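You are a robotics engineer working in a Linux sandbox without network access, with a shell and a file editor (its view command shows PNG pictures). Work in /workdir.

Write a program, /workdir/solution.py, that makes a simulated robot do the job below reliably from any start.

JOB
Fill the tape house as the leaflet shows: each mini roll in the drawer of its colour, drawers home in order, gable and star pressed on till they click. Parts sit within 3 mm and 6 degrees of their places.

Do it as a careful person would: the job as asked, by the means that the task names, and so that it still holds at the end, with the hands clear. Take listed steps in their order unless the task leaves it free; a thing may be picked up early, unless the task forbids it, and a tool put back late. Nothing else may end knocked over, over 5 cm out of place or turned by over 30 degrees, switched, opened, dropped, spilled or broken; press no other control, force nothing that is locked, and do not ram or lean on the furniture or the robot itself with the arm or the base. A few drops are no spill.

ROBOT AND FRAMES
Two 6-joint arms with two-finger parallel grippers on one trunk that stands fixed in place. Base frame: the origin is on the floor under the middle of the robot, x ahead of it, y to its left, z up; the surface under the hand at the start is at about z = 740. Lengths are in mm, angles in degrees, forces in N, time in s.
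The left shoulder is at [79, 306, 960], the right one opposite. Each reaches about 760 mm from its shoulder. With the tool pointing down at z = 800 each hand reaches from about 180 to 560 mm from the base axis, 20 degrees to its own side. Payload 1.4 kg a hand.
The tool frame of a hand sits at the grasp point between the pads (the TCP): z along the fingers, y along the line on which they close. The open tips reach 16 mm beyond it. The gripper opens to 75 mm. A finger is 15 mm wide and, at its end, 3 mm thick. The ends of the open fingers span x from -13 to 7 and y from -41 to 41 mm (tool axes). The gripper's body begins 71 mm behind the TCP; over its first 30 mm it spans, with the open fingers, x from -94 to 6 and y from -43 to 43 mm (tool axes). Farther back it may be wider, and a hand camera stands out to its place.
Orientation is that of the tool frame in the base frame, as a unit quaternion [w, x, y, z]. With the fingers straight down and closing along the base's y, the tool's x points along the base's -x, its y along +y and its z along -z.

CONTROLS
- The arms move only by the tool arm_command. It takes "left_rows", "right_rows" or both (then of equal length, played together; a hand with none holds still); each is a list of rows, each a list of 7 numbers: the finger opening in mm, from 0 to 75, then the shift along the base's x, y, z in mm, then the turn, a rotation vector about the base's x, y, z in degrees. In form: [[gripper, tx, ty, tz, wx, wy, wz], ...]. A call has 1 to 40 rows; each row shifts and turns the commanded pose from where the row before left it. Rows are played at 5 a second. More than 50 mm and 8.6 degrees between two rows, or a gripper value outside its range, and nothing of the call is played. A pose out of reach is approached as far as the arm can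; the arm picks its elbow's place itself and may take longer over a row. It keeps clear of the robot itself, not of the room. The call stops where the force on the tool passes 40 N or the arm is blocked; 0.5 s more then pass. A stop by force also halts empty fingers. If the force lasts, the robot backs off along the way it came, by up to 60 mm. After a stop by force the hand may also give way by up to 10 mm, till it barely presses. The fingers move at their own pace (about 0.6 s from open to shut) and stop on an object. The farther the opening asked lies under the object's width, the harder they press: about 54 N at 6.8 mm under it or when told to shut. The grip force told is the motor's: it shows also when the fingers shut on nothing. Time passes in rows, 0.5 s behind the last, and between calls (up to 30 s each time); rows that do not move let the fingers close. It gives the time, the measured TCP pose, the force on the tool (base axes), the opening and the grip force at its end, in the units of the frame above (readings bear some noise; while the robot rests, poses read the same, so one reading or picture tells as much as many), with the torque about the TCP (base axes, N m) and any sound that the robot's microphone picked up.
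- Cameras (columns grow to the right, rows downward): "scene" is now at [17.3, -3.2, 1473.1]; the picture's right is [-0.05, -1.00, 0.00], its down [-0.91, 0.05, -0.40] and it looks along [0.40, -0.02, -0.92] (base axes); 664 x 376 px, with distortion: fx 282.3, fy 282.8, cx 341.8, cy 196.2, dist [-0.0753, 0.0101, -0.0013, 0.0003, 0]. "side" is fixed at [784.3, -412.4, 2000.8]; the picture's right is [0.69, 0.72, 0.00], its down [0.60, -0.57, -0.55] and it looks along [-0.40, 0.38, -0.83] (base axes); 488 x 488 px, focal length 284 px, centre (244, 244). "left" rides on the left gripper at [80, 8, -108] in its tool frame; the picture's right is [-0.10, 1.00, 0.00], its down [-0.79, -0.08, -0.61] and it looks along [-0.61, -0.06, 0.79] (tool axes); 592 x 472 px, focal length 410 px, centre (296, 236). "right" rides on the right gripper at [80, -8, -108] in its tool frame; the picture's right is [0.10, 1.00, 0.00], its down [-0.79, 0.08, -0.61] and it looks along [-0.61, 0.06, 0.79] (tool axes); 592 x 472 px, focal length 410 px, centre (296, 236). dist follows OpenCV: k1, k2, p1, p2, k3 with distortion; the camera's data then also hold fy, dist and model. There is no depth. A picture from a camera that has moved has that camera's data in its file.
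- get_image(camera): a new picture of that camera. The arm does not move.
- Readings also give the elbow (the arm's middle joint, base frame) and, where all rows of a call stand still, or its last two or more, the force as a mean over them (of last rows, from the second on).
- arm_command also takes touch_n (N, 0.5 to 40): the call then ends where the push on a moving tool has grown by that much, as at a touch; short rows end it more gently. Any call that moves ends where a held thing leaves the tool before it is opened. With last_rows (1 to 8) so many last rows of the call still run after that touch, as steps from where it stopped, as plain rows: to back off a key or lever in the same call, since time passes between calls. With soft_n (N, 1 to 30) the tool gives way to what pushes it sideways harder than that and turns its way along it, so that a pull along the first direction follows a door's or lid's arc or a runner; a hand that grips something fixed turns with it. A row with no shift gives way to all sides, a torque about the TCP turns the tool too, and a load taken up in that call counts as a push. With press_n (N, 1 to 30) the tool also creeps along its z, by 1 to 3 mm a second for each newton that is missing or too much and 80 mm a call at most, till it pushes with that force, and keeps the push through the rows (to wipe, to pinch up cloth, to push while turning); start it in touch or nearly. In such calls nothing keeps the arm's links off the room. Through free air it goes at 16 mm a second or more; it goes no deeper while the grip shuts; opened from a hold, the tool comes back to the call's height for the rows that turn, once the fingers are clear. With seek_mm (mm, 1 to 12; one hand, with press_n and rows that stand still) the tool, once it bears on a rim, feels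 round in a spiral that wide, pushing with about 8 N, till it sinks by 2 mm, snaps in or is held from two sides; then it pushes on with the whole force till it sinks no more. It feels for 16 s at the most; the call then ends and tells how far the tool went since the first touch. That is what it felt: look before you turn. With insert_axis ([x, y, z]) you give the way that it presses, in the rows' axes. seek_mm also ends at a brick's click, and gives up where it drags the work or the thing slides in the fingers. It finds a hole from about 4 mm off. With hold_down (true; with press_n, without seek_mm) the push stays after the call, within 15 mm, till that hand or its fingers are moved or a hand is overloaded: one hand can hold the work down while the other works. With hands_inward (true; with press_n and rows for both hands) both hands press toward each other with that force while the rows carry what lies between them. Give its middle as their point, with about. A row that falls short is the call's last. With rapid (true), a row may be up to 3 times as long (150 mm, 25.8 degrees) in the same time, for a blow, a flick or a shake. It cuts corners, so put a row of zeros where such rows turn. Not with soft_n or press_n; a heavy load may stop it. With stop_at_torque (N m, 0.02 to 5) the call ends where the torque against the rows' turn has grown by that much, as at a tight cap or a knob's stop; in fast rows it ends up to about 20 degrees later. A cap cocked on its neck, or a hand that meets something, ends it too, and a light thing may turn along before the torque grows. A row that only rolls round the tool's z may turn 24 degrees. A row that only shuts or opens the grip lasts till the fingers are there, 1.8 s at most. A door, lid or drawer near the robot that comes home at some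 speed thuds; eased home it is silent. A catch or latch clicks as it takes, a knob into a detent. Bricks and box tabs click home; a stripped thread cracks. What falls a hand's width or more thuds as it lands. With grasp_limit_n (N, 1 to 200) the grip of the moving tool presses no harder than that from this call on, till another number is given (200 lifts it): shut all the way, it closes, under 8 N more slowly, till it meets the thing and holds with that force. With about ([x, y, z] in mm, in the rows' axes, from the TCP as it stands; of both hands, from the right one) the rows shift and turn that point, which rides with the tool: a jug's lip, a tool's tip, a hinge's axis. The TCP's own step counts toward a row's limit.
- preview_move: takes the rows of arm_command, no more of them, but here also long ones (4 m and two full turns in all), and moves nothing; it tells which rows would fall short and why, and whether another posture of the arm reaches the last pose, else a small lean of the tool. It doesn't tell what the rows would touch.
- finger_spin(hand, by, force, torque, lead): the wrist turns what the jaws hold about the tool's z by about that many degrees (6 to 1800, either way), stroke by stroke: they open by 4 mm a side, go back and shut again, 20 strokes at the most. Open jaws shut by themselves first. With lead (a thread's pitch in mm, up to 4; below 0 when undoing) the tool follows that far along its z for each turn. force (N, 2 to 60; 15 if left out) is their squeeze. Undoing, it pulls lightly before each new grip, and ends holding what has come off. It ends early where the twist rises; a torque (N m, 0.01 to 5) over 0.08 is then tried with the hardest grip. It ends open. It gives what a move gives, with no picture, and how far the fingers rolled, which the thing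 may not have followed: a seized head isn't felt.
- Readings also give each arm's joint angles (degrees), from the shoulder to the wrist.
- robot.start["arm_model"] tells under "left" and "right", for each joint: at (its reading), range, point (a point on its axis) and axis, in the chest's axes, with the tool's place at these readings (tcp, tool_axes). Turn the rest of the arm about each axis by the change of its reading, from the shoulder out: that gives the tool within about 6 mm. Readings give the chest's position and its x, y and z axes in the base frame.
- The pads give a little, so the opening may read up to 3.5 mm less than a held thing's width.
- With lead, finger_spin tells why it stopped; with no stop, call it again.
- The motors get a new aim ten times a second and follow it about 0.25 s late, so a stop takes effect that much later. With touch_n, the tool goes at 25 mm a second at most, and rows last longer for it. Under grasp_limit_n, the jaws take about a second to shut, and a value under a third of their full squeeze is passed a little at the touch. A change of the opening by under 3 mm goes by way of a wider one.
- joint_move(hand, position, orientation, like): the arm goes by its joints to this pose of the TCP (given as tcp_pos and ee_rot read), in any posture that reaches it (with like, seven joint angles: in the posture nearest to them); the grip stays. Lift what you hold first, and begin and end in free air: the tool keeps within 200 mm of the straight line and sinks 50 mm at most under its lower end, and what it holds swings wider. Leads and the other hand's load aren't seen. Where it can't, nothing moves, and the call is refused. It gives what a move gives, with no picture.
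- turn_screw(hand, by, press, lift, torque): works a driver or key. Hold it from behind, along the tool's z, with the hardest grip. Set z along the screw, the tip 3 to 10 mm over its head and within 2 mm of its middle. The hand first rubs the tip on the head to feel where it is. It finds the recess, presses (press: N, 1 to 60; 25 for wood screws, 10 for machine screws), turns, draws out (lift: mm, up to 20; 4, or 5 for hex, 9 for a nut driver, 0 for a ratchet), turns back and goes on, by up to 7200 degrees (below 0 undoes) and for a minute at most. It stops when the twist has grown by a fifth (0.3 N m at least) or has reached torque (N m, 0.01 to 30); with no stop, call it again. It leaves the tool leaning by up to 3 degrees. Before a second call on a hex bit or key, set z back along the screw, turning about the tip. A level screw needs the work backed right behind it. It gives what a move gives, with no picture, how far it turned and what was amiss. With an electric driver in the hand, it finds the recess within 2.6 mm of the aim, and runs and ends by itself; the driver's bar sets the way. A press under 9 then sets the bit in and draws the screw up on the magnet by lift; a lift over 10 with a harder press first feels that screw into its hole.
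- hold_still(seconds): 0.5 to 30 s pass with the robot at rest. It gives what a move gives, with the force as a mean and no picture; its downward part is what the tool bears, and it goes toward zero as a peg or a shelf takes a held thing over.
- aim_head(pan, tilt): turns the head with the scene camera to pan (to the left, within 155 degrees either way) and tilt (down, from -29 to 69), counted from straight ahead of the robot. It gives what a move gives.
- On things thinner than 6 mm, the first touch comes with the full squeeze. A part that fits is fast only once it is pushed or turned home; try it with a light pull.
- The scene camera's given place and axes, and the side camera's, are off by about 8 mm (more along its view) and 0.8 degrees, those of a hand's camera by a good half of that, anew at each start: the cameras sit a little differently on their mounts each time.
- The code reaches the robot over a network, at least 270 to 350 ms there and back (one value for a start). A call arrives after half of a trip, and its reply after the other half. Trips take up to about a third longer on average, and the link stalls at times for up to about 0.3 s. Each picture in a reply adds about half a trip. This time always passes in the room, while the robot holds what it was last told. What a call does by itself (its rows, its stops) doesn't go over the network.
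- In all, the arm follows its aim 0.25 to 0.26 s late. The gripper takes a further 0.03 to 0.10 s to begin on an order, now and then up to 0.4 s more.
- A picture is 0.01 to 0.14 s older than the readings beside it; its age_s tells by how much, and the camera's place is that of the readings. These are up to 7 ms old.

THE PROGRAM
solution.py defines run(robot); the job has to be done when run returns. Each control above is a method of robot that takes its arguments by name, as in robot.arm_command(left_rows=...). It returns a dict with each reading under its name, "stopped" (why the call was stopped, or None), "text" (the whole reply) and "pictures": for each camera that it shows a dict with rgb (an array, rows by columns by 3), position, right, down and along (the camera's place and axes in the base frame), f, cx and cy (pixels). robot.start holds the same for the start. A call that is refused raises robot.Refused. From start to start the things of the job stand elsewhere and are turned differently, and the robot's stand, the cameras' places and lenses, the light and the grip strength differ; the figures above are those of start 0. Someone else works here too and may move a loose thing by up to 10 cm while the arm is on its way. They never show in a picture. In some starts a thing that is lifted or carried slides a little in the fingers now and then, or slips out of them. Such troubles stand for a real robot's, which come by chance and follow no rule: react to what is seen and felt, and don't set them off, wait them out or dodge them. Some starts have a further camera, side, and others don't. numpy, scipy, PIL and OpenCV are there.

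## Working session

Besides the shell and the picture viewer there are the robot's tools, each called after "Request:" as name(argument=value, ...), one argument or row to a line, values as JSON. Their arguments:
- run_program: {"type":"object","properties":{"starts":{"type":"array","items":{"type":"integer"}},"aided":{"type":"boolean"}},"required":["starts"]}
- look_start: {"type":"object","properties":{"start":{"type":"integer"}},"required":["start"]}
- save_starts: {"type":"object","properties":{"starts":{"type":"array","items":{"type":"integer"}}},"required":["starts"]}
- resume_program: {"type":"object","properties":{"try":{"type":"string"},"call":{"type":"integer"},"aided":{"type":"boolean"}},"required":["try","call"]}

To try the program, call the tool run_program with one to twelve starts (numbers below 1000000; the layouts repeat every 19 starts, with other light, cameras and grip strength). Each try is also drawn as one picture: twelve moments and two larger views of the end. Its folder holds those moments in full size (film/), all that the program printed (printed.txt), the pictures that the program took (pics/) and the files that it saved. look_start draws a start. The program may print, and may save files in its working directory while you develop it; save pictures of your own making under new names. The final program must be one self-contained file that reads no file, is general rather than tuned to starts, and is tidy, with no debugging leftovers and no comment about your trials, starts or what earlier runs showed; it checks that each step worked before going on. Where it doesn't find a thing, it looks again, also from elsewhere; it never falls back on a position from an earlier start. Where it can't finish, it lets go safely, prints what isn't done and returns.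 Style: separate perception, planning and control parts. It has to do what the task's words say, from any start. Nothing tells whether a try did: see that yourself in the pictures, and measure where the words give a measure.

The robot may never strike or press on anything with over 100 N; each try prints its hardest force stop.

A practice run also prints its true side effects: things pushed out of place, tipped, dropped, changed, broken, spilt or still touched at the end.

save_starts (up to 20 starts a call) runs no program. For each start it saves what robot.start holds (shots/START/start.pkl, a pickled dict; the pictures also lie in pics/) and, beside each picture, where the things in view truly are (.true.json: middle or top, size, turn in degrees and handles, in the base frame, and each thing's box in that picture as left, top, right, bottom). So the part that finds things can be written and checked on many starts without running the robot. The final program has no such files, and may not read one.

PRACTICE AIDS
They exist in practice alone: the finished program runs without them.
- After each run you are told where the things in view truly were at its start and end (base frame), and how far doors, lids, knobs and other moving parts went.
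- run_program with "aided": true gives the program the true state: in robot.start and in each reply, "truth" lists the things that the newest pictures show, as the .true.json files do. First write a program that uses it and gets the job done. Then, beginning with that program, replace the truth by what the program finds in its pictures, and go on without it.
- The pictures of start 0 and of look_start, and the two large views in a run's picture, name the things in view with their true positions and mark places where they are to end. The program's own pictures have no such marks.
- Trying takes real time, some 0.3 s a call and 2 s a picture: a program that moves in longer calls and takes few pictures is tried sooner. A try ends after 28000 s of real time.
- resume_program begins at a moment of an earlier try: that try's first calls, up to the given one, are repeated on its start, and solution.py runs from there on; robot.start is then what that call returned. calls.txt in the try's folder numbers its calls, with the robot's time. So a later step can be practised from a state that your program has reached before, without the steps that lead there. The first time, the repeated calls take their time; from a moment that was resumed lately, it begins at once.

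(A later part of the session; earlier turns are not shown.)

```bash
cd /workdir/dev; cat src/75_skills*
```

```text
# =============================================================================
# Control: taking, carrying and sliding things, guided by the hand's camera
# =============================================================================

def misfit(a, b, lever=40.0):
    """How far apart two poses are, with their turn counted at a lever's length."""
    step = to_step(inverse(a) @ b)
    return np.linalg.norm(np.r_[step[:3], lever * np.radians(step[3:])])


def watch(arm, *things):
    """Takes a picture in which the things have to show, and a second one if they do not."""
    for _ in range(2):
        arm.look()
        unseen = [thing for thing in things if not arm.world.shows(thing)]
        if not unseen:
            return
        for thing in unseen:
            thing.loosen(thing.play)
    lost = unseen[0] if isinstance(unseen[0].root, Arm) else unseen[0].root
    lost.missed += LOST
    raise Trouble(f"the {unseen[0]} does not show where it should")


def settle(arm, goal, things, tolerance, tries=3, lever=15.0, witness=None):
    """Looks and corrects till the tool is at a goal, which is a function of the estimate."""
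    planned = goal()
    for left in range(tries, -1, -1):
        if witness:
            arm.look()
        watch(witness or arm, *things)
        if misfit(planned, goal()) > 25:
            raise Trouble(f"the {things[0]} has moved")
        spot = arm.load.place if arm.load else shift(z=10.0)
        miss = misfit(arm.pose @ spot, goal() @ spot, lever)
        if miss < tolerance or not left:
            return miss
        if miss > 6.0:
            arm.straight(goal(), speed=30.0)
        else:
            arm.nudge(goal(), spot[:3, 3], lever)


def reach(arm, thing, grasp):
    """Brings the hand down to a grasp."""
    def tool(height=0.0):
        return shift(z=height) @ thing.pose @ grasp.landing

    arm.travel(tool(grasp.lift), grip=grasp.opening)
    settle(arm, lambda: tool(grasp.lift), [thing], 5.0 if grasp.width else 1.5)
    arm.straight(tool(), speed=45.0)
    if grasp.width and not Space(arm.world, arm, [thing]).blind(arm.pose[None])[0]:
        settle(arm, tool, [thing], 2.0, tries=1)


def clasp(arm, thing, grasp):
    """Shuts the fingers on a thing, which lines it up between the pads."""
    along_pads = to_step(inverse(arm.pose) @ thing.pose @ grasp.landing) * (1, 0, 1, 0, 1, 0)
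    if grasp.askew:
        drawn = thing.pose @ shift(-ASKEW_PULL) @ inverse(thing.pose) @ arm.pose
        arm.set_grip(45.0, grasp_limit_n=25.0)
        arm.move(arm.solve(between(arm.pose, drawn, 7)[1:]), np.linspace(41.0, 17.0, 7), touching=True)
    arm.set_grip(0.0, grasp_limit_n=25.0 if thing.shape in SMALL else 50.0)
    if not -5.0 < arm.opening - grasp.width < 2.5:
        arm.set_grip(grasp.opening)
        thing.root.missed = LOST
        raise Trouble(f"the fingers did not close on the {thing} as they should")
    closing = np.abs(grasp.seat[:3, 1])
    play = np.r_[3.0 - 2.6 * closing, 0.7 + 3.0 * closing]
    thing.put(arm, from_step(along_pads) @ inverse(grasp.seat), play / 3, play)
    arm.load, arm.grasp = thing, grasp


def release(arm, opening):
    """Opens the fingers, and returns the pose in which they leave their load."""
    place = arm.load.pose
    arm.set_grip(min(MAX_OPENING, opening))
    arm.load.put_on_table(place, sliding(2.0, 2.0))
    arm.load = None
    return place


def lose(arm):
    """Notes that the load has slipped from the fingers."""
    arm.load.put_on_table(arm.load.pose, sliding(30.0, 30.0))
    arm.load.missed, arm.load = LOST, None


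def rise(arm, height, speed=60.0):
    arm.straight(shift(z=height) @ arm.pose, speed=speed)


def pick(arm, thing, grasp, height=12.0):
    reach(arm, thing, grasp)
    clasp(arm, thing, grasp)
    rise(arm, height, speed=40.0)
    if not Space(arm.world, arm).blind(arm.pose[None])[0]:
        watch(arm, thing)


def set_down(arm, goal):
    """Carries the load to a pose on the table, and lets it go there."""
    thing, grasp = arm.load, arm.grasp
    arm.travel(shift(z=13.0) @ goal @ inverse(thing.place))
    watch(arm, thing)
    arm.straight(shift(z=-0.5) @ goal @ inverse(thing.place), speed=30.0, touching=True)
    release(arm, grasp.opening)
    rise(arm, grasp.lift)
    watch(arm, thing)


def carry_out(thing, move):
    pick(move.arm, thing, move.grasp)
    set_down(move.arm, move.goal)


def slide(thing, move):
    """Slides a thing over the table, in a grip or before the shut fingers."""
    arm, grasp = move.arm, move.grasp
    reach(arm, thing, grasp)
    _, tools = course(thing, move)
    if grasp.width:
        clasp(arm, thing, grasp)
        arm.follow(tools, speed=70.0, touching=True)
        release(arm, grasp.opening)
    else:
        thing.put_on_table(move.goal, sliding(20.0, 15.0))
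        thing.missed = LOST
        arm.follow(tools, speed=40.0, touching=True)
    rise(arm, grasp.lift)
    if grasp.width:
        watch(arm, thing)
    else:
        arm.look()
        find(arm.world, thing)


# =============================================================================
# Control: rolls into drawers, drawers into cubbies
# =============================================================================

def drop_in(arm, drawer, yaw):
    """Lets the held roll go just inside a drawer's rim, turned by a yaw in the drawer's frame."""
    roll = arm.load

    def tool(height):
        grip = inverse(roll.place)
        return shift(z=height) @ drawer.pose @ over_rim(grip, yaw) @ grip

    arm.travel(tool(16.0))
    settle(arm, lambda: tool(16.0), [drawer, roll], 3.0)
    arm.straight(tool(0.0), speed=25.0)
    settle(arm, lambda: tool(0.0), [drawer, roll], 1.3, tries=5)
    release(arm, 47.0)
    if arm.opening < 44.0:
        arm.set_grip(25.0)
    roll.put(drawer, ROLL_AIM @ ROLL_SEAT, IN_DRAWER, IN_DRAWER)
    rise(arm, 16.0)
    watch(arm, drawer, roll)


def off_aim(roll):
    return (roll.place - ROLL_AIM)[:2, 3]


def centre(arm, roll, seat):
    """Spreads the fingers in a roll's core, which draws it to where they are."""
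    drawer = roll.bearer

    def tool(height):
        return shift(z=height) @ drawer.pose @ seat

    arm.travel(tool(18.0), grip=0.0)
    settle(arm, lambda: tool(18.0), [drawer], 2.0, lever=0.0)
    arm.straight(tool(0.0), speed=25.0)
    settle(arm, lambda: tool(0.0), [drawer], 1.1, lever=0.0)
    arm.set_grip(12.0)
    arm.set_grip(0.0)
    roll.put(drawer, ROLL_AIM @ ROLL_SEAT, IN_DRAWER, IN_DRAWER)
    drawer.loosen(sliding(0.5, 0.5))
    rise(arm, 24.0)
    watch(arm, drawer, roll)


class Entry:
    """Leads a held drawer into its cubby: one corner first, then along the wall and the floor that it meets.

    The house slides at a light touch, so the drawer is not pushed on before it is seen to be in line.
    """

    def __init__(self, arm, house, side):
        self.arm, self.house, self.side = arm, house, side
        self.drawer, self.cubby = arm.load, CUBBIES[arm.load.name]

    def tool(self, stage):
        return self.house.pose @ entering(self.cubby, self.side, *stage) @ inverse(self.drawer.place)

    def corner(self):
        """The leading corner's depth in the cubby, and the room at the cubby's mouth from the wall and the floor."""
        place = inverse(self.house.pose @ self.cubby) @ self.drawer.pose
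        corner = carry(place, (24, 24 * self.side, 0))
        depth = corner[0] + 24.3
        _, y, z = corner - depth * place[:3, 0]
        return depth, (24.75 - self.side * y, z - 0.3)

    def feel(self, *stages):
        self.arm.straight(*map(self.tool, stages), speed=20.0, touching=stages[-1] != NOSED_IN)
        self.house.loosen(sliding(1.0, 0.5))
        watch(self.arm, self.house, self.drawer)
        return self.corner()

    def lodge(self):
        """Puts the corner in, and moves it to the wall before the floor, whose friction would hold it back."""
        depth, rooms = self.feel(NOSED_IN)
        for wall in (-2.0, -3.5, -5.0):
            if depth < 1.0 or min(rooms) < -1.8 or max(rooms) < 1.2:
                break
            depth, rooms = self.feel((NOSED_IN[0], 1.0, wall, 3.0), (NOSED_IN[0], 1.0, wall, wall / 2))
        return depth > 1.0 and min(rooms) > -1.8 and max(rooms) < 1.6

    def run(self):
        arm, things = self.arm, [self.house, self.drawer]
        arm.travel(self.tool(BEFORE_CUBBY))
        settle(arm, lambda: self.tool(BEFORE_CUBBY), things, 5.0)
        for _ in range(4):
            arm.straight(self.tool(POISED), speed=25.0)
            settle(arm, lambda: self.tool(POISED), things, 1.6)
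            if self.lodge() and all(self.feel(*stages)[0] > stages[-1][0] - 6.0 for stages in GLIDES):
                seat = self.cubby @ shift(self.corner()[0] - 48.3, 0.0, 0.5)
                release(arm, 60.0)
                return self.drawer.put(self.house, seat, IN_CUBBY, IN_CUBBY)
            arm.straight(shift(-12.0 - self.corner()[0]) @ arm.pose, speed=25.0, touching=True)
            watch(arm, *things)
        raise Trouble(f"the {self.drawer} catches on the house")


IN_CUBBY = np.array([2.5, 0.5, 0.25, 0.2, 0.3, 1.0])
IN_DRAWER = np.array([2.3, 2.3, 0.3, 0.3, 0.3, 0.0])


def sticking_out(drawer):
    return -(inverse(CUBBIES[drawer.name]) @ drawer.place)[0, 3]


def push_home(arm, house, drawer):
    """Pushes a drawer's front, to either side of its knob, till it is seen to be flush with the house."""
    cubby = CUBBIES[drawer.name]

    def tool(out):
        return house.pose @ cubby @ shift(-out) @ PUSHING_SEAT

    for past in (4.0, 6.0, 8.0):
        if misfit(arm.pose, tool(sticking_out(drawer))) > 40:
            arm.travel(tool(sticking_out(drawer) + 26.0), grip=PUSHING_OPENING)
        else:
            arm.straight(tool(sticking_out(drawer) + 16.0), speed=50.0)
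            arm.set_grip(PUSHING_OPENING)
        watch(arm, house)
        arm.straight(tool(sticking_out(drawer) + 4.0), tool(-past), speed=25.0, touching=True)
        drawer.put(house, cubby @ shift(z=0.5), IN_CUBBY, IN_CUBBY)
        house.loosen(sliding(1.5, 0.7))
        arm.straight(tool(20.0), house.pose @ cubby @ CHECKING_SEATS[arm.chain.side], speed=150.0, grip=70.0)
        watch(arm, house, drawer)
        if sticking_out(drawer) < 1.8:
            return
    raise Trouble(f"the {drawer} does not go home")


# =============================================================================
# Control: pressing on the gable and the star
# =============================================================================

class Fitting:
    """Sinks a held part's pegs into their holes while the other hand's camera looks on, and presses till it clicks."""

    def __init__(self, arm, bearer, seat):
        self.arm, self.part, self.bearer, self.seat = arm, arm.load, bearer, seat
        self.witness = next(other for other in arm.world.arms if other is not arm)
        self.things = [bearer, self.part]
        self.lever = 60.0 if self.part.shape is GABLE else 10.0

    def tool(self, height):
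        return self.bearer.pose @ shift(z=height) @ self.seat @ inverse(self.part.place)

    def offset(self):
        return (inverse(self.bearer.pose @ self.seat) @ self.part.pose)[:3, 3]

    def look(self):
        self.bearer.root.loosen(sliding(1.0, 0.5))
        self.part.loosen(self.part.play / 4)
        self.arm.look()
        watch(self.witness, *self.things)

    def approach(self):
        arm = self.arm
        arm.travel(self.tool(PEG + 18.0))
        target = pose(carry(self.bearer.pose @ self.seat, (0, 0, 10)))
        view = plan_witness(arm.world, self.witness, target, [self.tool(0.0), arm.pose])
        self.witness.travel(required(view, f"watch the {self.part}"), grip=MAX_OPENING, alone=False)
        settle(arm, lambda: self.tool(PEG + 18.0), self.things, 5.0, witness=self.witness)
        arm.straight(self.tool(PEG + 3.0), speed=25.0)
        settle(arm, lambda: self.tool(PEG + 3.0), self.things, 2.0, lever=self.lever, witness=self.witness)
        return arm.straight(self.tool(PEG - 5.0), speed=15.0, touching=True)

    def wipe(self, count):
        """Slides the part over where its holes seem to be, and each time a little to another side of that."""
        over = self.tool(self.offset()[2])
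        toward = (over @ self.part.place - self.part.pose)[:3, 3] + carry(turn("z", 137.5 * count), (0.2 * count, 0, 0))
        beyond = self.part.pose[:3, 3] + toward * (1 + 1.5 / np.linalg.norm(toward))
        return self.arm.wipe(pose(beyond - (over @ self.part.place)[:3, 3]) @ over, self.part.pose[:3, 3], 2.0)

    def run(self):
        reply, forces = self.approach(), [5.0, 10.0, 15.0, 20.0, 28.0]
        for count in range(16):
            if "snap" in reply.get("heard", ""):
                return self.leave()
            self.look()
            if self.offset()[2] > PEG - 2.5:
                reply = self.wipe(count)
            elif forces:
                reply = self.arm.press(self.tool(0.0), self.part.pose[:3, 3], forces.pop(0))
        raise Trouble(f"the {self.part} does not click home")

    def leave(self):
        arm, grasp = self.arm, self.arm.grasp
        release(arm, grasp.opening)
        self.part.put(self.bearer, self.seat, floating(0.5, 0.5), floating(1.0, 1.0))
        rise(arm, grasp.lift)
        watch(self.witness, *self.things)
```

```bash
cd /workdir/dev; cat src/85_job* src/80_survey*; cat e16.py; cat n4.sh
```

```text
# =============================================================================
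# The job
# =============================================================================

class Job:
    """The steps of the job. Each starts from the things as they are known, so each can be tried again."""

    def __init__(self, world):
        self.world = world
        self.kit = survey(world)
        self.house = self.kit[HOUSE]
        self.homes = {self.house: WORK_PLACE}

    def work_zone(self):
        return WORK_ZONE, self.house.pose if astray(self.house.pose) < 30 else WORK_PLACE

    def in_work_zone(self, thing):
        return room_among([self.work_zone()], skin_of([thing], np.eye(4))[None])[0] < 0

    def clear(self, thing, shunned=()):
        carry_out(thing, required(plan_clearing(self.world, thing, [self.work_zone(), *shunned]), f"move the {thing}"))

    def slide(self, thing, move):
        """Slides a thing, or else first lifts what is in its way."""
        self.homes.setdefault(thing, thing.pose)
        for blocker in move.blockers:
            self.clear(blocker, [swept(self.world, thing, move, 40.0)])
        if not move.blockers:
            slide(thing, move)

    def bring_house(self):
        for _ in range(12):
            if astray(self.house.pose) < 22:
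                return
            self.slide(self.house, required(plan_house_slide(self.world, self.house), "bring the house within reach"))
        raise Trouble("the house does not come within reach")

    def clear_work_zone(self, but=None):
        for thing in self.world.things:
            if thing.shape in SMALL and not thing.bearer and thing is not but and self.in_work_zone(thing):
                self.clear(thing)

    def fetch(self, thing):
        """Draws a small part nearer, and slides large things out of its way, till it can be taken."""
        for _ in range(14):
            if graspable(self.world, thing):
                return
            move = plan_fetching(self.world, thing)
            if move:
                self.slide(thing, move)
            else:
                self.make_way(*required(plan_way(self.world, thing), f"get at the {thing}"))
        raise Trouble(f"the {thing} does not come within reach")

    def make_way(self, thing, way):
        home = self.homes.get(thing, thing.pose)
        zones = [way] if thing is self.house else [way, self.work_zone()]

        def score(places):
            return 3.0 * intrusion(zones, thing.shape, places) + 0.2 * displacement(thing.shape, places, home)

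        move = plan_slide(self.world, thing, shoves(self.world, thing, home), score, 5.0)
        self.slide(thing, required(move, f"move the {thing} aside"))

    def gather(self):
        """Brings near those small parts that could not be taken with the house at its work place."""
        world = self.world
        parts = [thing for thing in world.things if thing.shape in SMALL and not thing.bearer]
        for thing in sorted(parts, key=lambda thing: remoteness(world, thing.pose[None])[0]):
            if not handy(world, self.house, thing):
                self.fetch(thing)
                self.clear(thing)

    def fill(self, colour):
        world, roll, drawer = self.world, self.kit[ROLL, colour], self.kit[DRAWER, colour]
        if roll.bearer is drawer:
            return
        self.clear_work_zone(but=drawer)
        self.fetch(roll)
        for _ in range(6):
            ready = plan_stowing(world, self.house, drawer)[0] < 60
            move = ready and plan_drop(world, roll, drawer)
            if move and (move.cost < 60 or at_station(self.house, drawer)):
                yaw = yaw_of(inverse(drawer.pose) @ move.goal)
                pick(move.arm, roll, move.grasp)
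                return drop_in(move.arm, drawer, yaw)
            if ready and at_station(self.house, drawer):
                self.clear(roll)
            else:
                self.present(drawer)
        raise Trouble(f"the {roll} and its drawer do not come together")

    def centre(self, colour):
        roll, drawer = self.kit[ROLL, colour], self.kit[DRAWER, colour]
        for allowed in (1.5, 1.7, 1.9):
            if np.linalg.norm(off_aim(roll)) < allowed:
                return
            arm, seat = required(plan_centring(self.world, drawer, off_aim(roll)), f"centre the {roll}")
            centre(arm, roll, seat)

    def present(self, drawer):
        self.fetch(drawer)
        move = plan_station(self.world, self.house, drawer)
        if move:
            carry_out(drawer, move)
        else:
            self.clear(drawer)

    def stow(self, colour):
        world, drawer = self.world, self.kit[DRAWER, colour]
        if drawer.bearer is not self.house:
            self.bring_house()
            self.fill(colour)
            self.centre(colour)
            for _ in range(3):
                if plan_stowing(world, self.house, drawer)[0] > 60:
                    self.present(drawer)
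            _, arm, side = plan_stowing(world, self.house, drawer)
            pick(required(arm, f"put the {drawer} in"), drawer, STOWING_GRASP)
            Entry(arm, self.house, side).run()
        arm = min(world.arms, key=lambda one: gap(one.pose, drawer.pose))
        push_home(arm, self.house, drawer)

    def mount(self, part, bearer):
        """Puts the gable or the star on its bearer."""
        world = self.world
        for _ in range(8):
            move = plan_mounting(world, part, bearer)
            if move and move.cost < 110:
                break
            offering = plan_offering(world, part, bearer)
            making_room = offering or plan_making_room(world, self.house, part, bearer)
            if making_room is None:
                break
            self.slide(part.bearer if offering else self.house, making_room)
        move = required(move, f"take the {part}")
        seat = inverse(bearer.pose) @ move.goal
        pick(move.arm, part, move.grasp, PEG + 12.0)
        Fitting(move.arm, bearer, seat).run()

    def put_back(self, stand):
        home = self.homes.get(stand, stand.pose)
        for _ in range(8):
            if out_of_place(stand.pose, home) < 1.0:
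                return
            self.slide(stand, required(plan_return(self.world, stand, home), f"put the {stand} back"))
        raise Trouble(f"the {stand} does not go back to its place")

    def recover(self):
        """Empties the hands and finds what is missed, so that any step can begin."""
        for arm in self.world.arms:
            if arm.load and arm.opening < arm.grasp.width - 6.0:
                lose(arm)
            if arm.load:
                set_down(arm, required(plan_setting_down(self.world, arm), f"set the {arm.load} down"))
        for thing in self.kit.values():
            if thing.missed >= LOST and not thing.bearer and thing.shape is not LEAFLET:
                find(self.world, thing)

    def persist(self, step, *arguments):
        for left in range(TRIES, -1, -1):
            try:
                self.recover()
                return step(*arguments)
            except Trouble:
                if not left:
                    raise


TRIES = 8
# =============================================================================
# The job: finding the kit
# =============================================================================

LARGE = ((LEAFLET, LEAFLET), (FULL_HOLDER, HOLDER), (FULL_BLOCK, BLOCK), (HOUSE, HOUSE))


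def missing_shapes(world):
    """The shapes of which not all things have been found for certain."""
    small = [shape for shape in SMALL
             if sum(thing.seen > 1 for colour, thing in world.coloured(shape).items() if colour) < len(COLOURS)]
    return small + [shape for shape, part in LARGE
                    if not any(thing.seen > (shape is not LEAFLET) for thing in world.of(part))]


def first_looks(world, arm):
    """Calibrates an arm's camera, and looks for the table's rim and the leaflet from well above all things."""
    world.calibrate(arm, arm.picture())
    arm.set_grip(0.0)
    picture = arm.picture()
    world.calibrate(arm, picture)
    world.observe(arm, picture, missing_shapes(world))
    side = arm.chain.side
    above = upright(*arm.chain.shoulder[:2], 990.0, -12.0 * side) @ shift(290.0)
    for yaw in (30.0, 50.0):
        if side not in world.rims:
            arm.travel(above @ pointing(side * yaw, 5.0), alone=False)
            arm.look(*missing_shapes(world))
    arm.travel(shift(60.0, -70.0 * side) @ above @ pointing(-8.0 * side, 28.0), alone=False)
    arm.look(*missing_shapes(world))


def spots_near(place, radius):
    return np.linalg.norm(TABLE_SPOTS[:, :2] - place[:2, 3], axis=1) < radius


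def look_around(world, weights, wanted):
    """Takes the picture that shows most of the weighted table spots."""
    weights = weights * (world.inside_rims(TABLE_SPOTS) > 15)
    arm, tool, shown = best_view(world, weights, highest_only=not world.of(LEAFLET))
    world.unseen *= 1 - 0.4 * shown
    other = world.arms[arm is world.arms[0]]
    with contextlib.suppress(NoWay):
        arm.travel(tool, alone=gap(other.pose, tool) < 330)
        arm.look(*wanted)


def survey(world):
    """Looks over the table until the whole kit is known, and names its parts."""
    for arm in world.arms:
        first_looks(world, arm)
    for _ in range(30):
        if not missing_shapes(world):
            break
        unsure = sum(spots_near(thing.pose, 40) for thing in world.things if thing.seen < 2)
        look_around(world, world.unseen * (1 + 4 * unsure), missing_shapes(world))
    else:
        raise Trouble("not all parts of the kit can be found")
    kit = {(shape, colour): thing for shape in SMALL for colour, thing in world.coloured(shape).items() if colour}
    for shape in (HOUSE, HOLDER, BLOCK, LEAFLET):
        kit[shape] = max(world.of(shape), key=lambda thing: thing.seen)
    kit.update({part.shape: part for stand in (HOLDER, BLOCK) for part in world.borne_by(kit[stand])})
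    for key, thing in kit.items():
        thing.name = thing.colour or NOUNS[key]
    for thing in list(world.things):
        if not thing.name and not thing.bearer:
            world.remove(thing)
    return kit


def find(world, thing):
    """Looks for a thing that has gone missing, from where it was last seen outward."""
    world.unseen[:] = 1.0
    for count in range(14):
        if not thing.missed:
            return
        near = sum(spots_near(thing.pose, radius) for radius in (45, 110, 110 + 25 * count ** 1.5))
        look_around(world, world.unseen * near ** 2, [world.sought_as(thing)])
    if thing.missed:
        raise Trouble(f"the {thing} cannot be found")
def main(robot):
    trace('carry_out','slide','pick','set_down','clasp','release','find','lose','Job.make_way','Job.bring_house','Job.mount','Job.put_back','Fitting.run')
    W=World();L,R=[Arm(robot,h,W) for h in('left','right')]
    J=Job(W);K=J.kit
    if not hasattr(robot,'start'):
        for t in list(W.things):
            if t.shape in SMALL: W.remove(t)
    J.persist(J.bring_house)
    J.persist(J.mount,K[GABLE],K[HOUSE]);J.persist(J.put_back,K[HOLDER])
    J.persist(J.mount,K[STAR],K[GABLE]);J.persist(J.put_back,K[BLOCK])
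    for a in W.arms: a.park()
TRIES=1
for L in ${@:-$(seq 0 18)}; do python3 mock.py e16.py $L -v | sed -n '/mount gable/,$p' | grep "slide\|!!\|^L\|pick\|Error" | cut -d' ' -f2- | sed "s/gable's rest/H/; s/Move(//; s/ \[\])//; s/Grasp//; s/slide //; s/left //; s/tw0@[-0-9]* //; s/ 22.0//; s/cpu.*stow//" | tr '\n' '|' | cut -c1-520 | sed "s/^/$L /"; done
```

```bash
cd /workdir/dev; cat src/70_control* src/20_shapes*
```

```text
# =============================================================================
# Control: moving a soft arm with friction in its joints
# =============================================================================

class Trouble(Exception):
    """A step did not go as planned."""


class NoWay(Trouble):
    """No clear way was found; nothing has moved."""


def required(plan, what):
    if plan is None:
        raise Trouble(f"there is no way to {what}")
    return plan


class Arm(ArmModel):
    """Moves one arm. Each joint is aimed ahead of its path by what its friction holds it back."""

    DRAG = np.array([0.26, 0.21, 0.42, 0.41, 0.34, 0.39]) + ArmModel.BACKLASH
    DRAG_BY_LOAD = np.array([0.0, 0.07, 0.0, 0.0, 0.0, 0.0])
    SAG = np.array([0.0, 0.0, 0.14, 0.06, 0.0, 0.0])
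    SCATTER = np.array([0.09, 0.2, 0.3, 0.24, 0.14, 0.13])
    STIFFNESS = np.radians([80.0, 80.0, 80.0, 15.0, 10.0, 10.0])  # N m for each degree

    def __init__(self, robot, name, world):
        super().__init__(name, np.round(robot.start["chest position"]), world.estimate)
        self.robot, self.world = robot, world
        self.take(robot.start)
        self.aim = self.joints
        self.tool_from_camera = inverse(camera_of(robot.start["pictures"][name])) @ self.chain.tool(self.joints)
        self.aim_error = Estimate()
        self.aim_error.add(np.zeros(6), floating(0.7, 0.1))
        self.grip = MAX_OPENING
        self.load = self.grasp = None
        world.arms.append(self)

    def take(self, reply):
        joints = np.delete(reply[f"{self.name}_joint angles"], 2)
        self.read(self.chain.sharpen(joints, reply[f"{self.name}_tcp_pos"]), reply[f"{self.name}_gripper_width"])
        self.force = np.array(reply[f"{self.name}_ft_force"])

    def play(self, aims, grip=None, **options):
        """Plays joint aims, one to a row, with one opening or one for each, and returns the reply."""
        grips = np.broadcast_to(self.grip if grip is None else grip, len(aims)).tolist()
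        self.grip = grips[-1]
        targets = self.chain.tool(np.vstack([self.aim, aims]))
        rows = []
        for before, after, opening in zip(targets, targets[1:], grips):
            step = np.r_[after[:3, 3] - before[:3, 3], turn_vector(after[:3, :3] @ before[:3, :3].T)]
            parts = math.ceil(max(np.linalg.norm(step[:3]) / 49.5, np.linalg.norm(step[3:]) / 8.5, 1))
            rows += [[float(opening), *(step / parts).tolist()]] * parts
        for first in range(0, len(rows), 40):
            reply = self.robot.arm_command(**{f"{self.name}_rows": rows[first:first + 40]}, **options)
            for arm in self.world.arms:
                arm.take(reply)
            if reply["stopped"] or "out of reach" in reply["text"]:
                self.aim = self.joints
                self.aim_error.loosen(np.arange(6), floating(3.0, 0.6))
                raise Trouble(f"the {self.name} arm stopped: {reply['stopped'] or 'out of reach'}")
        self.aim = aims[-1]
        return reply

    def paced(self, tools, speed):
        """The joint angles along a path of tool poses, one for each row, eased in and out."""
        joints = self.solve(tools)
        if slack(joints + (0, 0, 12, 0, 0, 0)).min() < -6.0:
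            raise NoWay("a pose is out of reach")
        joints = unstretched(joints)
        ways = np.linalg.norm(np.diff(tools[:, :3, 3], axis=0), axis=1)
        turns = np.linalg.norm(turn_vector(tools[1:, :3, :3] @ tools[:-1, :3, :3].swapaxes(1, 2)), axis=1)
        swings = np.abs(np.diff(joints, axis=0)).max(axis=1)
        progress = np.r_[0.0, np.cumsum(np.maximum(ways, 5.5 * np.maximum(turns, swings)) + 1e-6)]
        ease = 2 + (speed > 100)
        rows = np.arange(math.ceil(5 * progress[-1] / speed) + ease - 1)
        steps = np.minimum(np.minimum(rows + 1, len(rows) - rows), ease)
        marks = np.cumsum(steps) / steps.sum() * progress[-1]
        return np.stack([np.interp(marks, progress, column) for column in joints.T], axis=1)

    @property
    def angles(self):
        """The joints' readings without their backlash."""
        return self.joints - self.BACKLASH * self.heading

    def led(self, path):
        """The aims that draw the joints along a path. A joint with no way to go keeps its aim."""
        aims, last = [self.aim], self.angles
        for joints, load in zip(path, self.chain.loads(path)):
            moving = np.abs(joints - last) > 0.03
            lead = (self.DRAG + self.DRAG_BY_LOAD * np.abs(load)) * np.sign(joints - last) - self.SAG
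            aims.append(np.where(moving, joints + lead, aims[-1]))
            last = np.where(moving, joints, last)
        return np.array(aims[1:])

    def nudge(self, goal, spot, lever):
        """A small correction by as few joints as will do, as each one that moves comes to rest a little off.

        What counts is the place of a spot in the tool's frame, and the turn at a lever's length.
        """
        centred = step_map(pose(-carry(self.pose, spot)))
        weights = np.repeat([1.0, np.radians(lever)], 3)
        rates = weights[:, None] * (centred @ self.chain.twists(self.frames(self.joints)))
        miss = weights * (centred @ step_map(self.pose) @ to_step(inverse(self.pose) @ goal))
        options = []
        for chosen in itertools.product((0, 1), repeat=6):
            step = np.linalg.lstsq(rates * chosen, miss, rcond=0.02)[0]
            scatter = (rates * chosen * self.SCATTER) ** 2
            options.append((((rates @ step - miss) ** 2).sum() + scatter.sum() + 0.02 * step @ step, step))
        step = min(options[1:], key=lambda option: option[0])[1]
        self.move(unstretched(self.angles + np.outer((0.5, 1.0, 1.0), step)))

    def follow(self, tools, speed=200.0, grip=None, **options):
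        return self.move(self.paced(tools, speed), grip, **options)

    def move(self, path, grip=None, touching=False, **options):
        before = self.aim
        reply = self.play(self.led(path), grip, **options)
        if touching:
            self.aim_error.loosen(np.arange(6), floating(1.5, 0.5))
        else:
            self.check_aim(path[-1], self.aim != before)
        return reply

    def check_aim(self, goal, moved):
        """Rows are relative, so the robot's aim is known only from where free moves come to rest."""
        frames = self.chain.frames(self.aim)
        rates = np.linalg.solve(self.chain.twists(frames), step_map(pose(frames[-1][:3, 3])))
        rates[:, 3:] = rates[:, 3:] @ frames[-1][:3, :3]
        self.aim_error.absorb(rates[moved], (self.angles - goal)[moved], np.diag((1.5 * self.SCATTER[moved]) ** 2))
        self.aim = self.aim + rates @ self.aim_error.mean
        self.aim_error.loosen(np.arange(6), floating(0.12, 0.04))
        self.aim_error.mean[:] = 0.0

    def levers(self, spot):
        """The torque (N m) on each joint for a newton along each axis at a spot."""
        return np.degrees(step_map(pose(-spot)) @ self.chain.twists(self.frames(self.joints)))[:3] / 1000

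    def press(self, tool, spot, force):
        """Bears down on a spot with the tool at a pose, and lets up. Each joint is aimed past it by what it gives."""
        levers = -self.levers(spot)[2]
        lead = force * levers / self.STIFFNESS + self.DRAG * np.tanh(levers / 0.03)
        self.aim_error.loosen(np.arange(6), floating(1.5, 0.5))
        return self.play(self.solve(tool) + np.outer((0.1, 0.25, 0.45, 0.65, 0.85, 1, 1, 1, 0.6, 0.2, 0.05), lead))

    def wipe(self, tool, spot, force):
        """Slides to a pose, bearing down lightly on a spot."""
        levers, way = self.levers(spot), self.solve(tool) - self.angles
        heading = (levers @ way)[:2] / np.linalg.norm((levers @ way)[:2])
        down, along = -force * levers[2] / self.STIFFNESS, 0.5 * force * heading @ levers[:2] / self.STIFFNESS
        self.aim_error.loosen(np.arange(6), floating(0.5, 0.2))
        return self.play(self.angles - self.SAG + down + np.outer(np.arange(8) / 7, way)
                         + np.outer((0, 0.5, 1, 1, 1, 1, 1, 1), along + self.DRAG * np.tanh(way / 0.08)))

    def straight(self, *goals, speed=80.0, **options):
        corners = [self.pose, *goals]
        return self.follow(np.concatenate([between(a, b, 6) for a, b in zip(corners, goals)]), speed, **options)

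    def travel(self, goal, grip=None, speed=200.0, alone=True):
        for other in self.world.arms:
            if alone and other is not self:
                other.park()
        opening = self.opening if grip is None else max(grip, self.opening)
        tools = route(Space(self.world, self, with_other_hand=True), self.pose, goal, opening)
        if tools is None:
            raise NoWay(f"the {self.name} arm finds no clear way")
        self.follow(tools, speed, grip)

    def set_grip(self, grip, **options):
        return self.play([self.aim], grip, **options)

    def picture(self):
        data = self.robot.get_image(camera=self.name)["pictures"][self.name]
        self.read(self.chain.solve(camera_of(data) @ self.tool_from_camera), self.opening)
        return Picture(data)

    def look(self, *wanted):
        return self.world.observe(self, self.picture(), wanted)

    def park(self):
        rest = upright(*self.chain.shoulder[:2], 1010.0, 12.0 * self.chain.side) @ shift(190.0) @ FINGERS_DOWN
        if np.abs(self.solve(rest) - self.joints).max() > 8:
            self.travel(rest, alone=False)
# =============================================================================
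# The kit and the hand. A part's x runs from its front to its back; z = 0 is its foot.
# =============================================================================

TABLE = 740.0
TABLE_AREA = np.array([(180.0, -800.0), (900.0, 800.0)])
RIM_WIDTH = 12.0
MAX_OPENING = 75.0

# The leaflet's order: the upper row from left to right, then the lower row.
COLOURS = ("red", "white", "green", "yellow", "blue", "orange", "purple", "pink")
# Their full tints, as log(red / green) and log(green / blue).
TINTS = np.array([(0.95, 0.10), (0.06, 0.08), (-0.44, 0.58), (0.24, 1.03),
                  (-0.27, -0.49), (0.6, 0.74), (0.34, -0.54), (0.55, -0.12)])
CUBBY_PITCH = 53.65
CUBBIES = {colour: shift(24.3, CUBBY_PITCH * (1.5 - k % 4), 53.65 if k < 4 else 22.1)
           for k, colour in enumerate(COLOURS)}
ROLL_SEAT = shift(z=4.5)
GABLE_SEAT = shift(28.0, 0.0, 93.3)
STAR_SEAT = shift(z=70.0)
GABLE_IN_HOLDER = shift(z=16.0)
STAR_IN_BLOCK = shift(z=18.0)
PEG = 10.0  # The length of the gable's pegs and of the star's tab.


def roll_shape():
    rings = ((17.5, 15.0, 32), (17.5, 0.7, 32), (13.2, 15.0, 16), (10.85, 15.0, 24))
    return Shape([], rounded=[prism(circle(17.5, 16), 2, (0, 15))],
                 lines=[ring_stroke(radius, (0, 0), 2, level, count) for radius, level, count in rings],
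                 paint=prism(circle(17.5, 16), 2, (2.5, 7.5, 12.5)))


def drawer_shape():
    outer, inner, height = (-24, 24), (-21, 21), (0, 26)
    walls = [box((-24, -21), outer, height), box((21, 24), outer, height), box(inner, (-24, -21), height),
             box(inner, (21, 24), height), box(inner, inner, (0, 4.5))]
    knob = [prism(circle(5.4, 12, (0, 13)), 0, (-35.8, -29.3)), prism(circle(3.5, 6, (0, 13)), 0, (-29.3, -24))]
    across = (-15, -8, 8, 15)
    return Shape(walls, 4.3, knob, [ring_stroke(5.5, (0, 13), 0, x, 12) for x in (-35.8, -29.3)],
                 bulk=[box(outer, outer, height), box((-36, -24), (-5.5, 5.5), (7.5, 18.5))],
                 paint=np.vstack([box(across, (-24, -21, 21, 24), (17, 22)), box((-24, -21, 21, 24), across, (17, 22)),
                                  box(across, across, [4.5])]))


def house_shape():
    sides = [-109.3, *(CUBBY_PITCH * k + edge for k in (-1.5, -0.5, 0.5, 1.5) for edge in (-24.8, 24.8)), 109.3]
    base, top = box((-1, 84.3), (-114.5, 114.5), (0, 22.1)), box((0, 56), (-114.7, 114.7), (81.3, 93.3))
    walls = [box((0, 48.4), sides[k:k + 2], (22.1, 81.3)) for k in range(0, 10, 2)]
    back, shelf = box((48.4, 52.4), (-109.3, 109.3), (22.1, 81.3)), box((0, 48.4), sides[1::7], (49.6, 53.65))
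    holes = [ring_stroke(4.1, (28, y), 2, 93.3, 12) for y in (-60, 60)]
    band = outline_strokes(oblong((-108.9, 108.9), (2.8, 18.4)), 0, -1.0, 6.3)
    return Shape([base, top, back, shelf, *walls], 6.3, lines=holes + band,
                 bulk=[base, top, box((0, 52.4), (-109.3, 109.3), (22, 82))])


def gable_shape():
    board = prism([(-112.5, 0), (112.5, 0), (112.5, 6), (11, 70), (-11, 70), (-112.5, 6)], 0, (-8, 8))
    marks = outline_strokes(oblong((-2.65, 2.65), (-5.25, 5.25)), 2, 70.0, 2.1)
    for face in (-8.0, 8.0):
        marks += [*outline_strokes([(-99, 3.7), (99, 3.7), (0, 66.7)], 0, face, 6.3),
                  ring_stroke(16.0, (0, 29.6), 0, face, 20)]
    pegs = [prism(circle(3.5, 6, (0, y)), 2, (-PEG, 0)) for y in (-60, 60)]
    return Shape([board], 6.3, lines=marks, bulk=[board, *pegs])


def star_shape():
    angles = np.radians(36 * np.arange(10))
    outline = np.c_[np.sin(angles), np.cos(angles)] * np.tile([[24.0], [11.4]], (5, 1)) + (0, 33)
    rays = [prism([outline[k - 1], outline[k], outline[k + 1], (0, 33)], 0, (-6, 6)) for k in range(0, 10, 2)]
    stem, tab = box((-6, 6), (-6.5, 6.5), (0, 33)), box((-2.3, 2.3), (-4.9, 4.9), (-PEG, 0))
    return Shape([*rays, stem], 2.7, bulk=[*rays, stem, tab])


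def leaflet_shape():
    sheet = [(0, -210, 0), (0, 210, 0), (148.5, 210, 257), (148.5, -210, 257)]
    return Shape([np.array([*sheet, (150, -210, 0), (150, 210, 0)], float)],
                 lines=[stroke(sheet[k - 1], sheet[k], 7.0) for k in (0, 1, 2)])


def finger_shape(side):
    """One finger, with its pad in the plane y = 0."""
    profile = ((16, -4.5, 1.5), (3, -17, 3.85), (-11, -27, 6.35), (-50, -55, 22.5), (-62, -64, 23))
    sections = [box((back, 7), (0, side * thickness), [z]) for z, back, thickness in profile]
    pad = box((-8, 7), (0, side * 3.2), [16])
    outer = [(7, side * thickness, z) for z, _, thickness in profile]
    lines = [stroke(outer[0], outer[2], 1.5), stroke(outer[2], outer[3], 2.0),
             stroke((7, 0.4 * side, 16), (7, 1.1 * side, 16), 0.15)]
    return Shape([np.vstack(sections[:3]), np.vstack(sections[2:])], lines=lines,
                 bulk=[np.vstack([pad, *sections[1:3]]), np.vstack(sections[2:])])


def joined(*parts):
    """Shapes, each with its shift, as one shape."""
    return Shape([carry(place, corners) for shape, place in parts for corners in shape.solids.corners],
                 lines=[(carry(place, shape.points), shape.directions) for shape, place in parts])


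ROLL, DRAWER, HOUSE, GABLE, STAR = roll_shape(), drawer_shape(), house_shape(), gable_shape(), star_shape()
HOLDER = Shape([box((-30, 30), (-125, 125), (0, 16))], 6.3)
BLOCK = Shape([box((-25, 25), (-30, 30), (0, 18))], 3.1)
FULL_HOLDER = joined((HOLDER, np.eye(4)), (GABLE, GABLE_IN_HOLDER))
FULL_BLOCK = joined((BLOCK, np.eye(4)), (STAR, STAR_IN_BLOCK))
STANDS = {FULL_HOLDER: (HOLDER, GABLE, GABLE_IN_HOLDER), FULL_BLOCK: (BLOCK, STAR, STAR_IN_BLOCK)}
LEAFLET = leaflet_shape()
SMALL = (ROLL, DRAWER)
NOUNS = {ROLL: "roll", DRAWER: "drawer", HOUSE: "house", GABLE: "gable", STAR: "star", HOLDER: "gable's rest",
         BLOCK: "star's block", LEAFLET: "leaflet"}
FINGERS = {side: finger_shape(side) for side in (1, -1)}
PALM = Shape([box((-70, 8), (-58, 58), (-100, -58))], 20.0)


def hand_parts(tool, opening):
    """The shapes of a gripper, each with its pose."""
    return [(PALM, tool), *((FINGERS[side], tool @ shift(y=side * opening / 2)) for side in FINGERS)]
```

```bash
cd /workdir/dev; cat n6.py; cat mock.py; cat rec.py
```

```text
import mock,types,numpy as np,sys
for L in map(int,sys.argv[1:]):
    G=mock.build(L,'e16.py');g=types.SimpleNamespace(**G)
    W=g.World();A=[g.Arm(None,h,W) for h in('left','right')];K=g.survey(W)
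    for t in list(W.things):
        if t.shape in g.SMALL: W.remove(t)
    K[g.HOUSE].put_on_table(g.WORK_PLACE,g.sliding(1,1));H=K[g.HOLDER];a=A[0];sp=g.Space(W,a,W.family(H))
    tk=G['takeable']
    def takeable(w,arm,p,gs,ig=()):
        r=tk(w,arm,p,gs,ig);print(arm.name,len(gs),len(r),[(round(c),round(g.yaw_of(x.displacement))) for c,x in r[:8]]);return r
    G['takeable']=takeable
    g.plan_offering(W,K[g.GABLE],K[g.HOUSE])
    gr=[x for x in g.GRASPS[g.FULL_HOLDER] if round(g.yaw_of(x.displacement))==-47][2]
    P=g.sweep(H.shape,H.pose,H.pose@gr.displacement);pts=g.carry(P,g.skin_of(W.family(H),H.pose))
    print({str(t):g.room_among(g.placed([t]),pts).round() for t in W.things},W.inside_rims(pts).min())
# planning-level mock: python3 mock.py exp.py layouts... [-v] [-j seed]
import sys,glob,pickle,os,time,traceback,types
os.environ['OPENBLAS_NUM_THREADS']='1'
import numpy as np
def source(L):
    for p in('014','010','009','008'):
        f='/workdir/runs/%s_start%d/world.pkl'%(p,L)
        if os.path.exists(f): return f
SRC=''.join(open(f).read()+'\n\n' for f in sorted(glob.glob('/workdir/dev/src/*.py')))+open('/workdir/dev/rec.py').read()
def build(L,exp,verbose=False,seed=0):
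    G={'__name__':'m'};src=SRC+open('/workdir/dev/'+exp).read();open('/tmp/mock_src%d.py'%os.getpid(),'w').write(src)
    exec(compile(src,'/tmp/mock_src%d.py'%os.getpid(),'exec'),G);g=types.SimpleNamespace(**G)
    T,F,rims=pickle.load(open(source(L),'rb'));LOG=G['LOG']=[]
    def note(*a):
        if str(a[0]).startswith('   '): return
        LOG.append(' '.join(map(str,a)))
        if verbose: print('%.0f'%time.process_time(),LOG[-1])
    G['note']=note;G['print']=note;G['dump']=lambda*a:0
    A=g.Arm;rng=np.random.default_rng(seed)
    def init(s,robot,name,world):
        g.ArmModel.__init__(s,name,np.array([0,0,960.]),world.estimate);s.world=world;s.load=s.grasp=None;s.grip=0;s.pending=0;s.robot=robot;s.force=np.zeros(3)
        if not seed: world.estimate.mean[s.slot]=F[len(world.arms)]
        s.read(s.chain.solve(g.upright(*s.chain.shoulder[:2],1010.,0)@g.shift(200.)@g.FINGERS_DOWN),0);s.aim=s.joints;world.arms.append(s)
    def follow(s,tools,speed=200,grip=None,**o):
        q=s.solve(tools)
        if g.slack(q).min()<0: raise g.Trouble('MOCK limit %s'%q[g.slack(q).argmin()])
        s.read(q[-1],s.opening if grip is None else grip);s.aim=s.joints;return {'text':'','heard':'snap','stopped':None}
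    def set_grip(s,grip,**o): s.opening=grip or s.pending;s.pending=s.pending*bool(grip)
    def look(s,*w):
        for t in s.world.things: t.sighting=types.SimpleNamespace(support=1,share=1);t.missed=0
    A.__init__,A.follow,A.set_grip,A.look=init,follow,set_grip,look
    A.check_aim=lambda *a:0;A.move=lambda s,q,*a,**k:s.read(q[-1],s.opening)
    A.play=lambda s,*a,**k:{'heard':'snap','stopped':None}
    g.Entry.lodge=lambda s:s.feel(g.NOSED_IN);g.Arm.press=lambda *a:{"text":"click"}
    cl=G['clasp']
    def clasp(arm,thing,grasp,*a): arm.pending=grasp.width;cl(arm,thing,grasp,*a)
    G['clasp']=clasp
    SH={'drawer':g.DRAWER,'roll':g.ROLL,'house':g.HOUSE,'gable':g.GABLE,'star':g.STAR,'holder':g.HOLDER,'block':g.BLOCK,'leaflet':g.LEAFLET,"gable's rest":g.HOLDER,"star's block":g.BLOCK}
    def survey(W):
        G['WW']=W;W.rims=rims;kit={};TT=list(T)
        if L==17: TT.append(('drawer',g.upright(801,296,740,61)@g.shift(6),2,'purple',0))
        common=g.shift(*rng.normal(size=2)*5*bool(seed))
        for n,P,seen,c,_ in TT:
            t=W.create(SH[n]);t.seen=seen;t.put_on_table(common@P@g.upright(*rng.normal(size=2)*2*bool(seed),0,rng.normal()*2*bool(seed)),g.sliding(1,1));t.name=n
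            if t.shape in g.SMALL: t.name=None;t.tints=[] if isinstance(c,str) or c is None else [c];t.name=c if isinstance(c,str) else t.colour;kit[t.shape,t.name]=t
            else: kit[t.shape]=t
        for sh in g.SMALL:   # old dumps: repair colours
            ts=[t for t in W.of(sh) if kit.get((sh,t.name)) is not t or t.name is None];cs=[c for c in g.COLOURS if (sh,c) not in kit]
            for t,c in zip(ts,cs): t.name=c;kit[sh,c]=t
        for st,p,seat in g.STANDS.values(): kit[p].put(kit[st],seat,g.floating(.1,.1))
        if g.LEAFLET not in kit: note('no leaflet')
        return kit
    G['survey']=survey
    return G
def one(a):
    L,exp,v,seed=a;t=time.process_time();G=build(L,exp,v,seed);err=''
    try: G['main'](types.SimpleNamespace(Refused=KeyError))
    except G['Trouble'] as e: err='TROUBLE '+str(e)
    except Exception: err=traceback.format_exc()[-700:]
    import top,cv2;cv2.imwrite('/tmp/top%d.png'%L,top.top(G,G['WW'],title='L%d %s'%(L,err[:70])))
    log=G['LOG'];cnt=lambda w:sum(l.startswith(w) for l in log)
    return 'L%d/%d cpu%.0f carry%d slide%d stow%d !!%d %s %s'%(L,seed,time.process_time()-t,cnt('carry_out'),100*sum(l.startswith('slide') and ' w0 ' in l and ('drawer' in l[:22] or 'roll' in l[:22]) for l in log)+cnt('slide'),cnt('run'),cnt('!!'),err,[l for l in log if l.startswith(('Not done','!!'))][-1:] if not err else '')
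if __name__=='__main__':
    a=sys.argv[2:];v='-v' in a;seed=int(a[a.index('-j')+1]) if '-j' in a else 0
    Ls=[int(x) for x in (a[:a.index('-j')] if '-j' in a else a) if x.isdigit()] or range(19)
    if v: [print(one((L,sys.argv[1],v,seed))) for L in Ls]
    else:
        from multiprocessing import Pool
        for r in Pool(2).imap(one,[(L,sys.argv[1],v,seed) for L in Ls]): print(r,flush=True)


# ---- dev only: recorder ----
import pickle, time, traceback, zlib
np.set_printoptions(precision=1, suppress=True, linewidth=200)
class Rec:
    def __init__(s, robot):
        s.robot = robot; s.start = robot.start; s.Refused = robot.Refused; s.n = 0; s.t = 0
        s.f = open('log.pkl', 'wb'); s.out = open('notes.txt', 'w'); s.put('start', {}, robot.start)
    def put(s, name, kw, r):
        d = {k: v for k, v in r.items() if k not in ('arm_model', 'pictures')}
        d['pictures'] = {c: {k: (zlib.crc32(np.ascontiguousarray(v).tobytes()) if k == 'rgb' else v) for k, v in p.items()} for c, p in r.get('pictures', {}).items()}
        s.last = r; s.t = r.get('t', s.t)
        pickle.dump((name, kw, d), s.f); s.f.flush()
    def note(s, *a):
        print('[%d %.0f]' % (s.n, s.t), *a, file=s.out, flush=True)
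    def __getattr__(s, name):
        def call(**kw):
            r = getattr(s.robot, name)(**kw); s.n += 1; s.put(name, kw, r); return r
        return call
def true_pose(t):
    return upright(t['centre'][0], t['centre'][1], 740, t['yaw'] + 90.) @ shift({'little drawer': 6, 'plywood house': -41.7}.get(t['name'], 0))
def run(robot):
    global REC, note
    REC = robot if hasattr(type(robot), 'note') else Rec(robot); note = REC.note
    try: main(REC)
    except Exception:
        note(traceback.format_exc()); print(traceback.format_exc().splitlines()[-1])
    print('calls', REC.n, 't', REC.t, 'cpu %.0f' % time.process_time())
def dump(world, name):
    pickle.dump(([(NOUNS[t.shape],t.pose,t.seen,t.colour,t.knob_votes) for t in world.things],[a.faults for a in world.arms],world.rims),open(name,'wb'))
def _short(a):
    if isinstance(a,Thing): return str(a)
    if isinstance(a,Arm): return a.name
    if isinstance(a,Move): return 'Move(%s c%.0f w%.0f tilt%.0f tw%.0f@%.0f -> %s yaw%.0f %s)'%(a.arm.name,a.cost,a.grasp.width,180-lean_of(a.grasp.seat),yaw_of(a.grasp.displacement),a.grasp.seat[1,3],a.goal[:2,3].round(),yaw_of(a.goal),[str(b) for b in a.blockers])
    if isinstance(a,Grasp): return 'Grasp(w%.0f tilt%.0f)'%(a.width,180-lean_of(a.seat))
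    return a if isinstance(a,(str,int,float)) else ''
def _traced(name,f):
    def g(*a,**k):
        note(name,*[s for s in map(_short,a) if s!=''])
        return f(*a,**k)
    return g
def trace(*names):
    for n in names:
        if '.' in n: c,m=n.split('.');setattr(globals()[c],m,_traced(m,getattr(globals()[c],m)))
        else: globals()[n]=_traced(n,globals()[n])
_watch=watch
def watch(arm,*things):
    try: _watch(arm,*things)
    finally: note('   see',*['%s %s m%d%s'%(t,'%.2f/%.2f'%(t.sighting.support,t.sighting.share) if t.sighting else None,t.missed,' '+str(to_step(inverse(t.seat)@t.place)) if t.bearer else '') for t in things])
_straight=Arm.straight
def straight(s,*goals,**k):
    r=_straight(s,*goals,**k);e=to_step(pose(-goals[-1][:3,3])@s.pose@inverse(goals[-1])@pose(goals[-1][:3,3]))
    note('   str err',e,'w%.1f'%s.opening,r.get('heard',''));return r
Arm.straight=straight
_Tinit=Trouble.__init__
def _ti(s,*a): note('!!',*a);_Tinit(s,*a)
Trouble.__init__=_ti
_nudge=Arm.nudge
def nudge(s,goal,spot,lever):
    e=lambda:(carry(s.pose,spot)-carry(goal,spot));a=s.aim;b=e();_nudge(s,goal,spot,lever);note('   nudge',b,'->',e(),'J',[k+1 for k in range(6) if abs(s.aim-a)[k]>1e-6])
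Arm.nudge=nudge
_feel=Entry.feel
def feel(s,*st):
    r=_feel(s,*st);note('   feel',st[-1],'-> %.1f'%r[0],np.array(r[1]));return r
Entry.feel=feel
_press=Arm.press
def press(s,tool,spot,force):
    r=_press(s,tool,spot,force);note('   press',force,'F',s.force,'|'.join(l for l in r['text'].split('\n') if not l.startswith(('left','right','chest','head','t:'))));return r
Arm.press=press
_flook=Fitting.look
def flook(s):
    try: _flook(s)
    finally: note('   fit',to_step(inverse(s.bearer.pose@s.seat)@s.part.pose))
Fitting.look=flook
_off=off_aim
def off_aim(r):
    note('   off_aim',_off(r));return _off(r)
```

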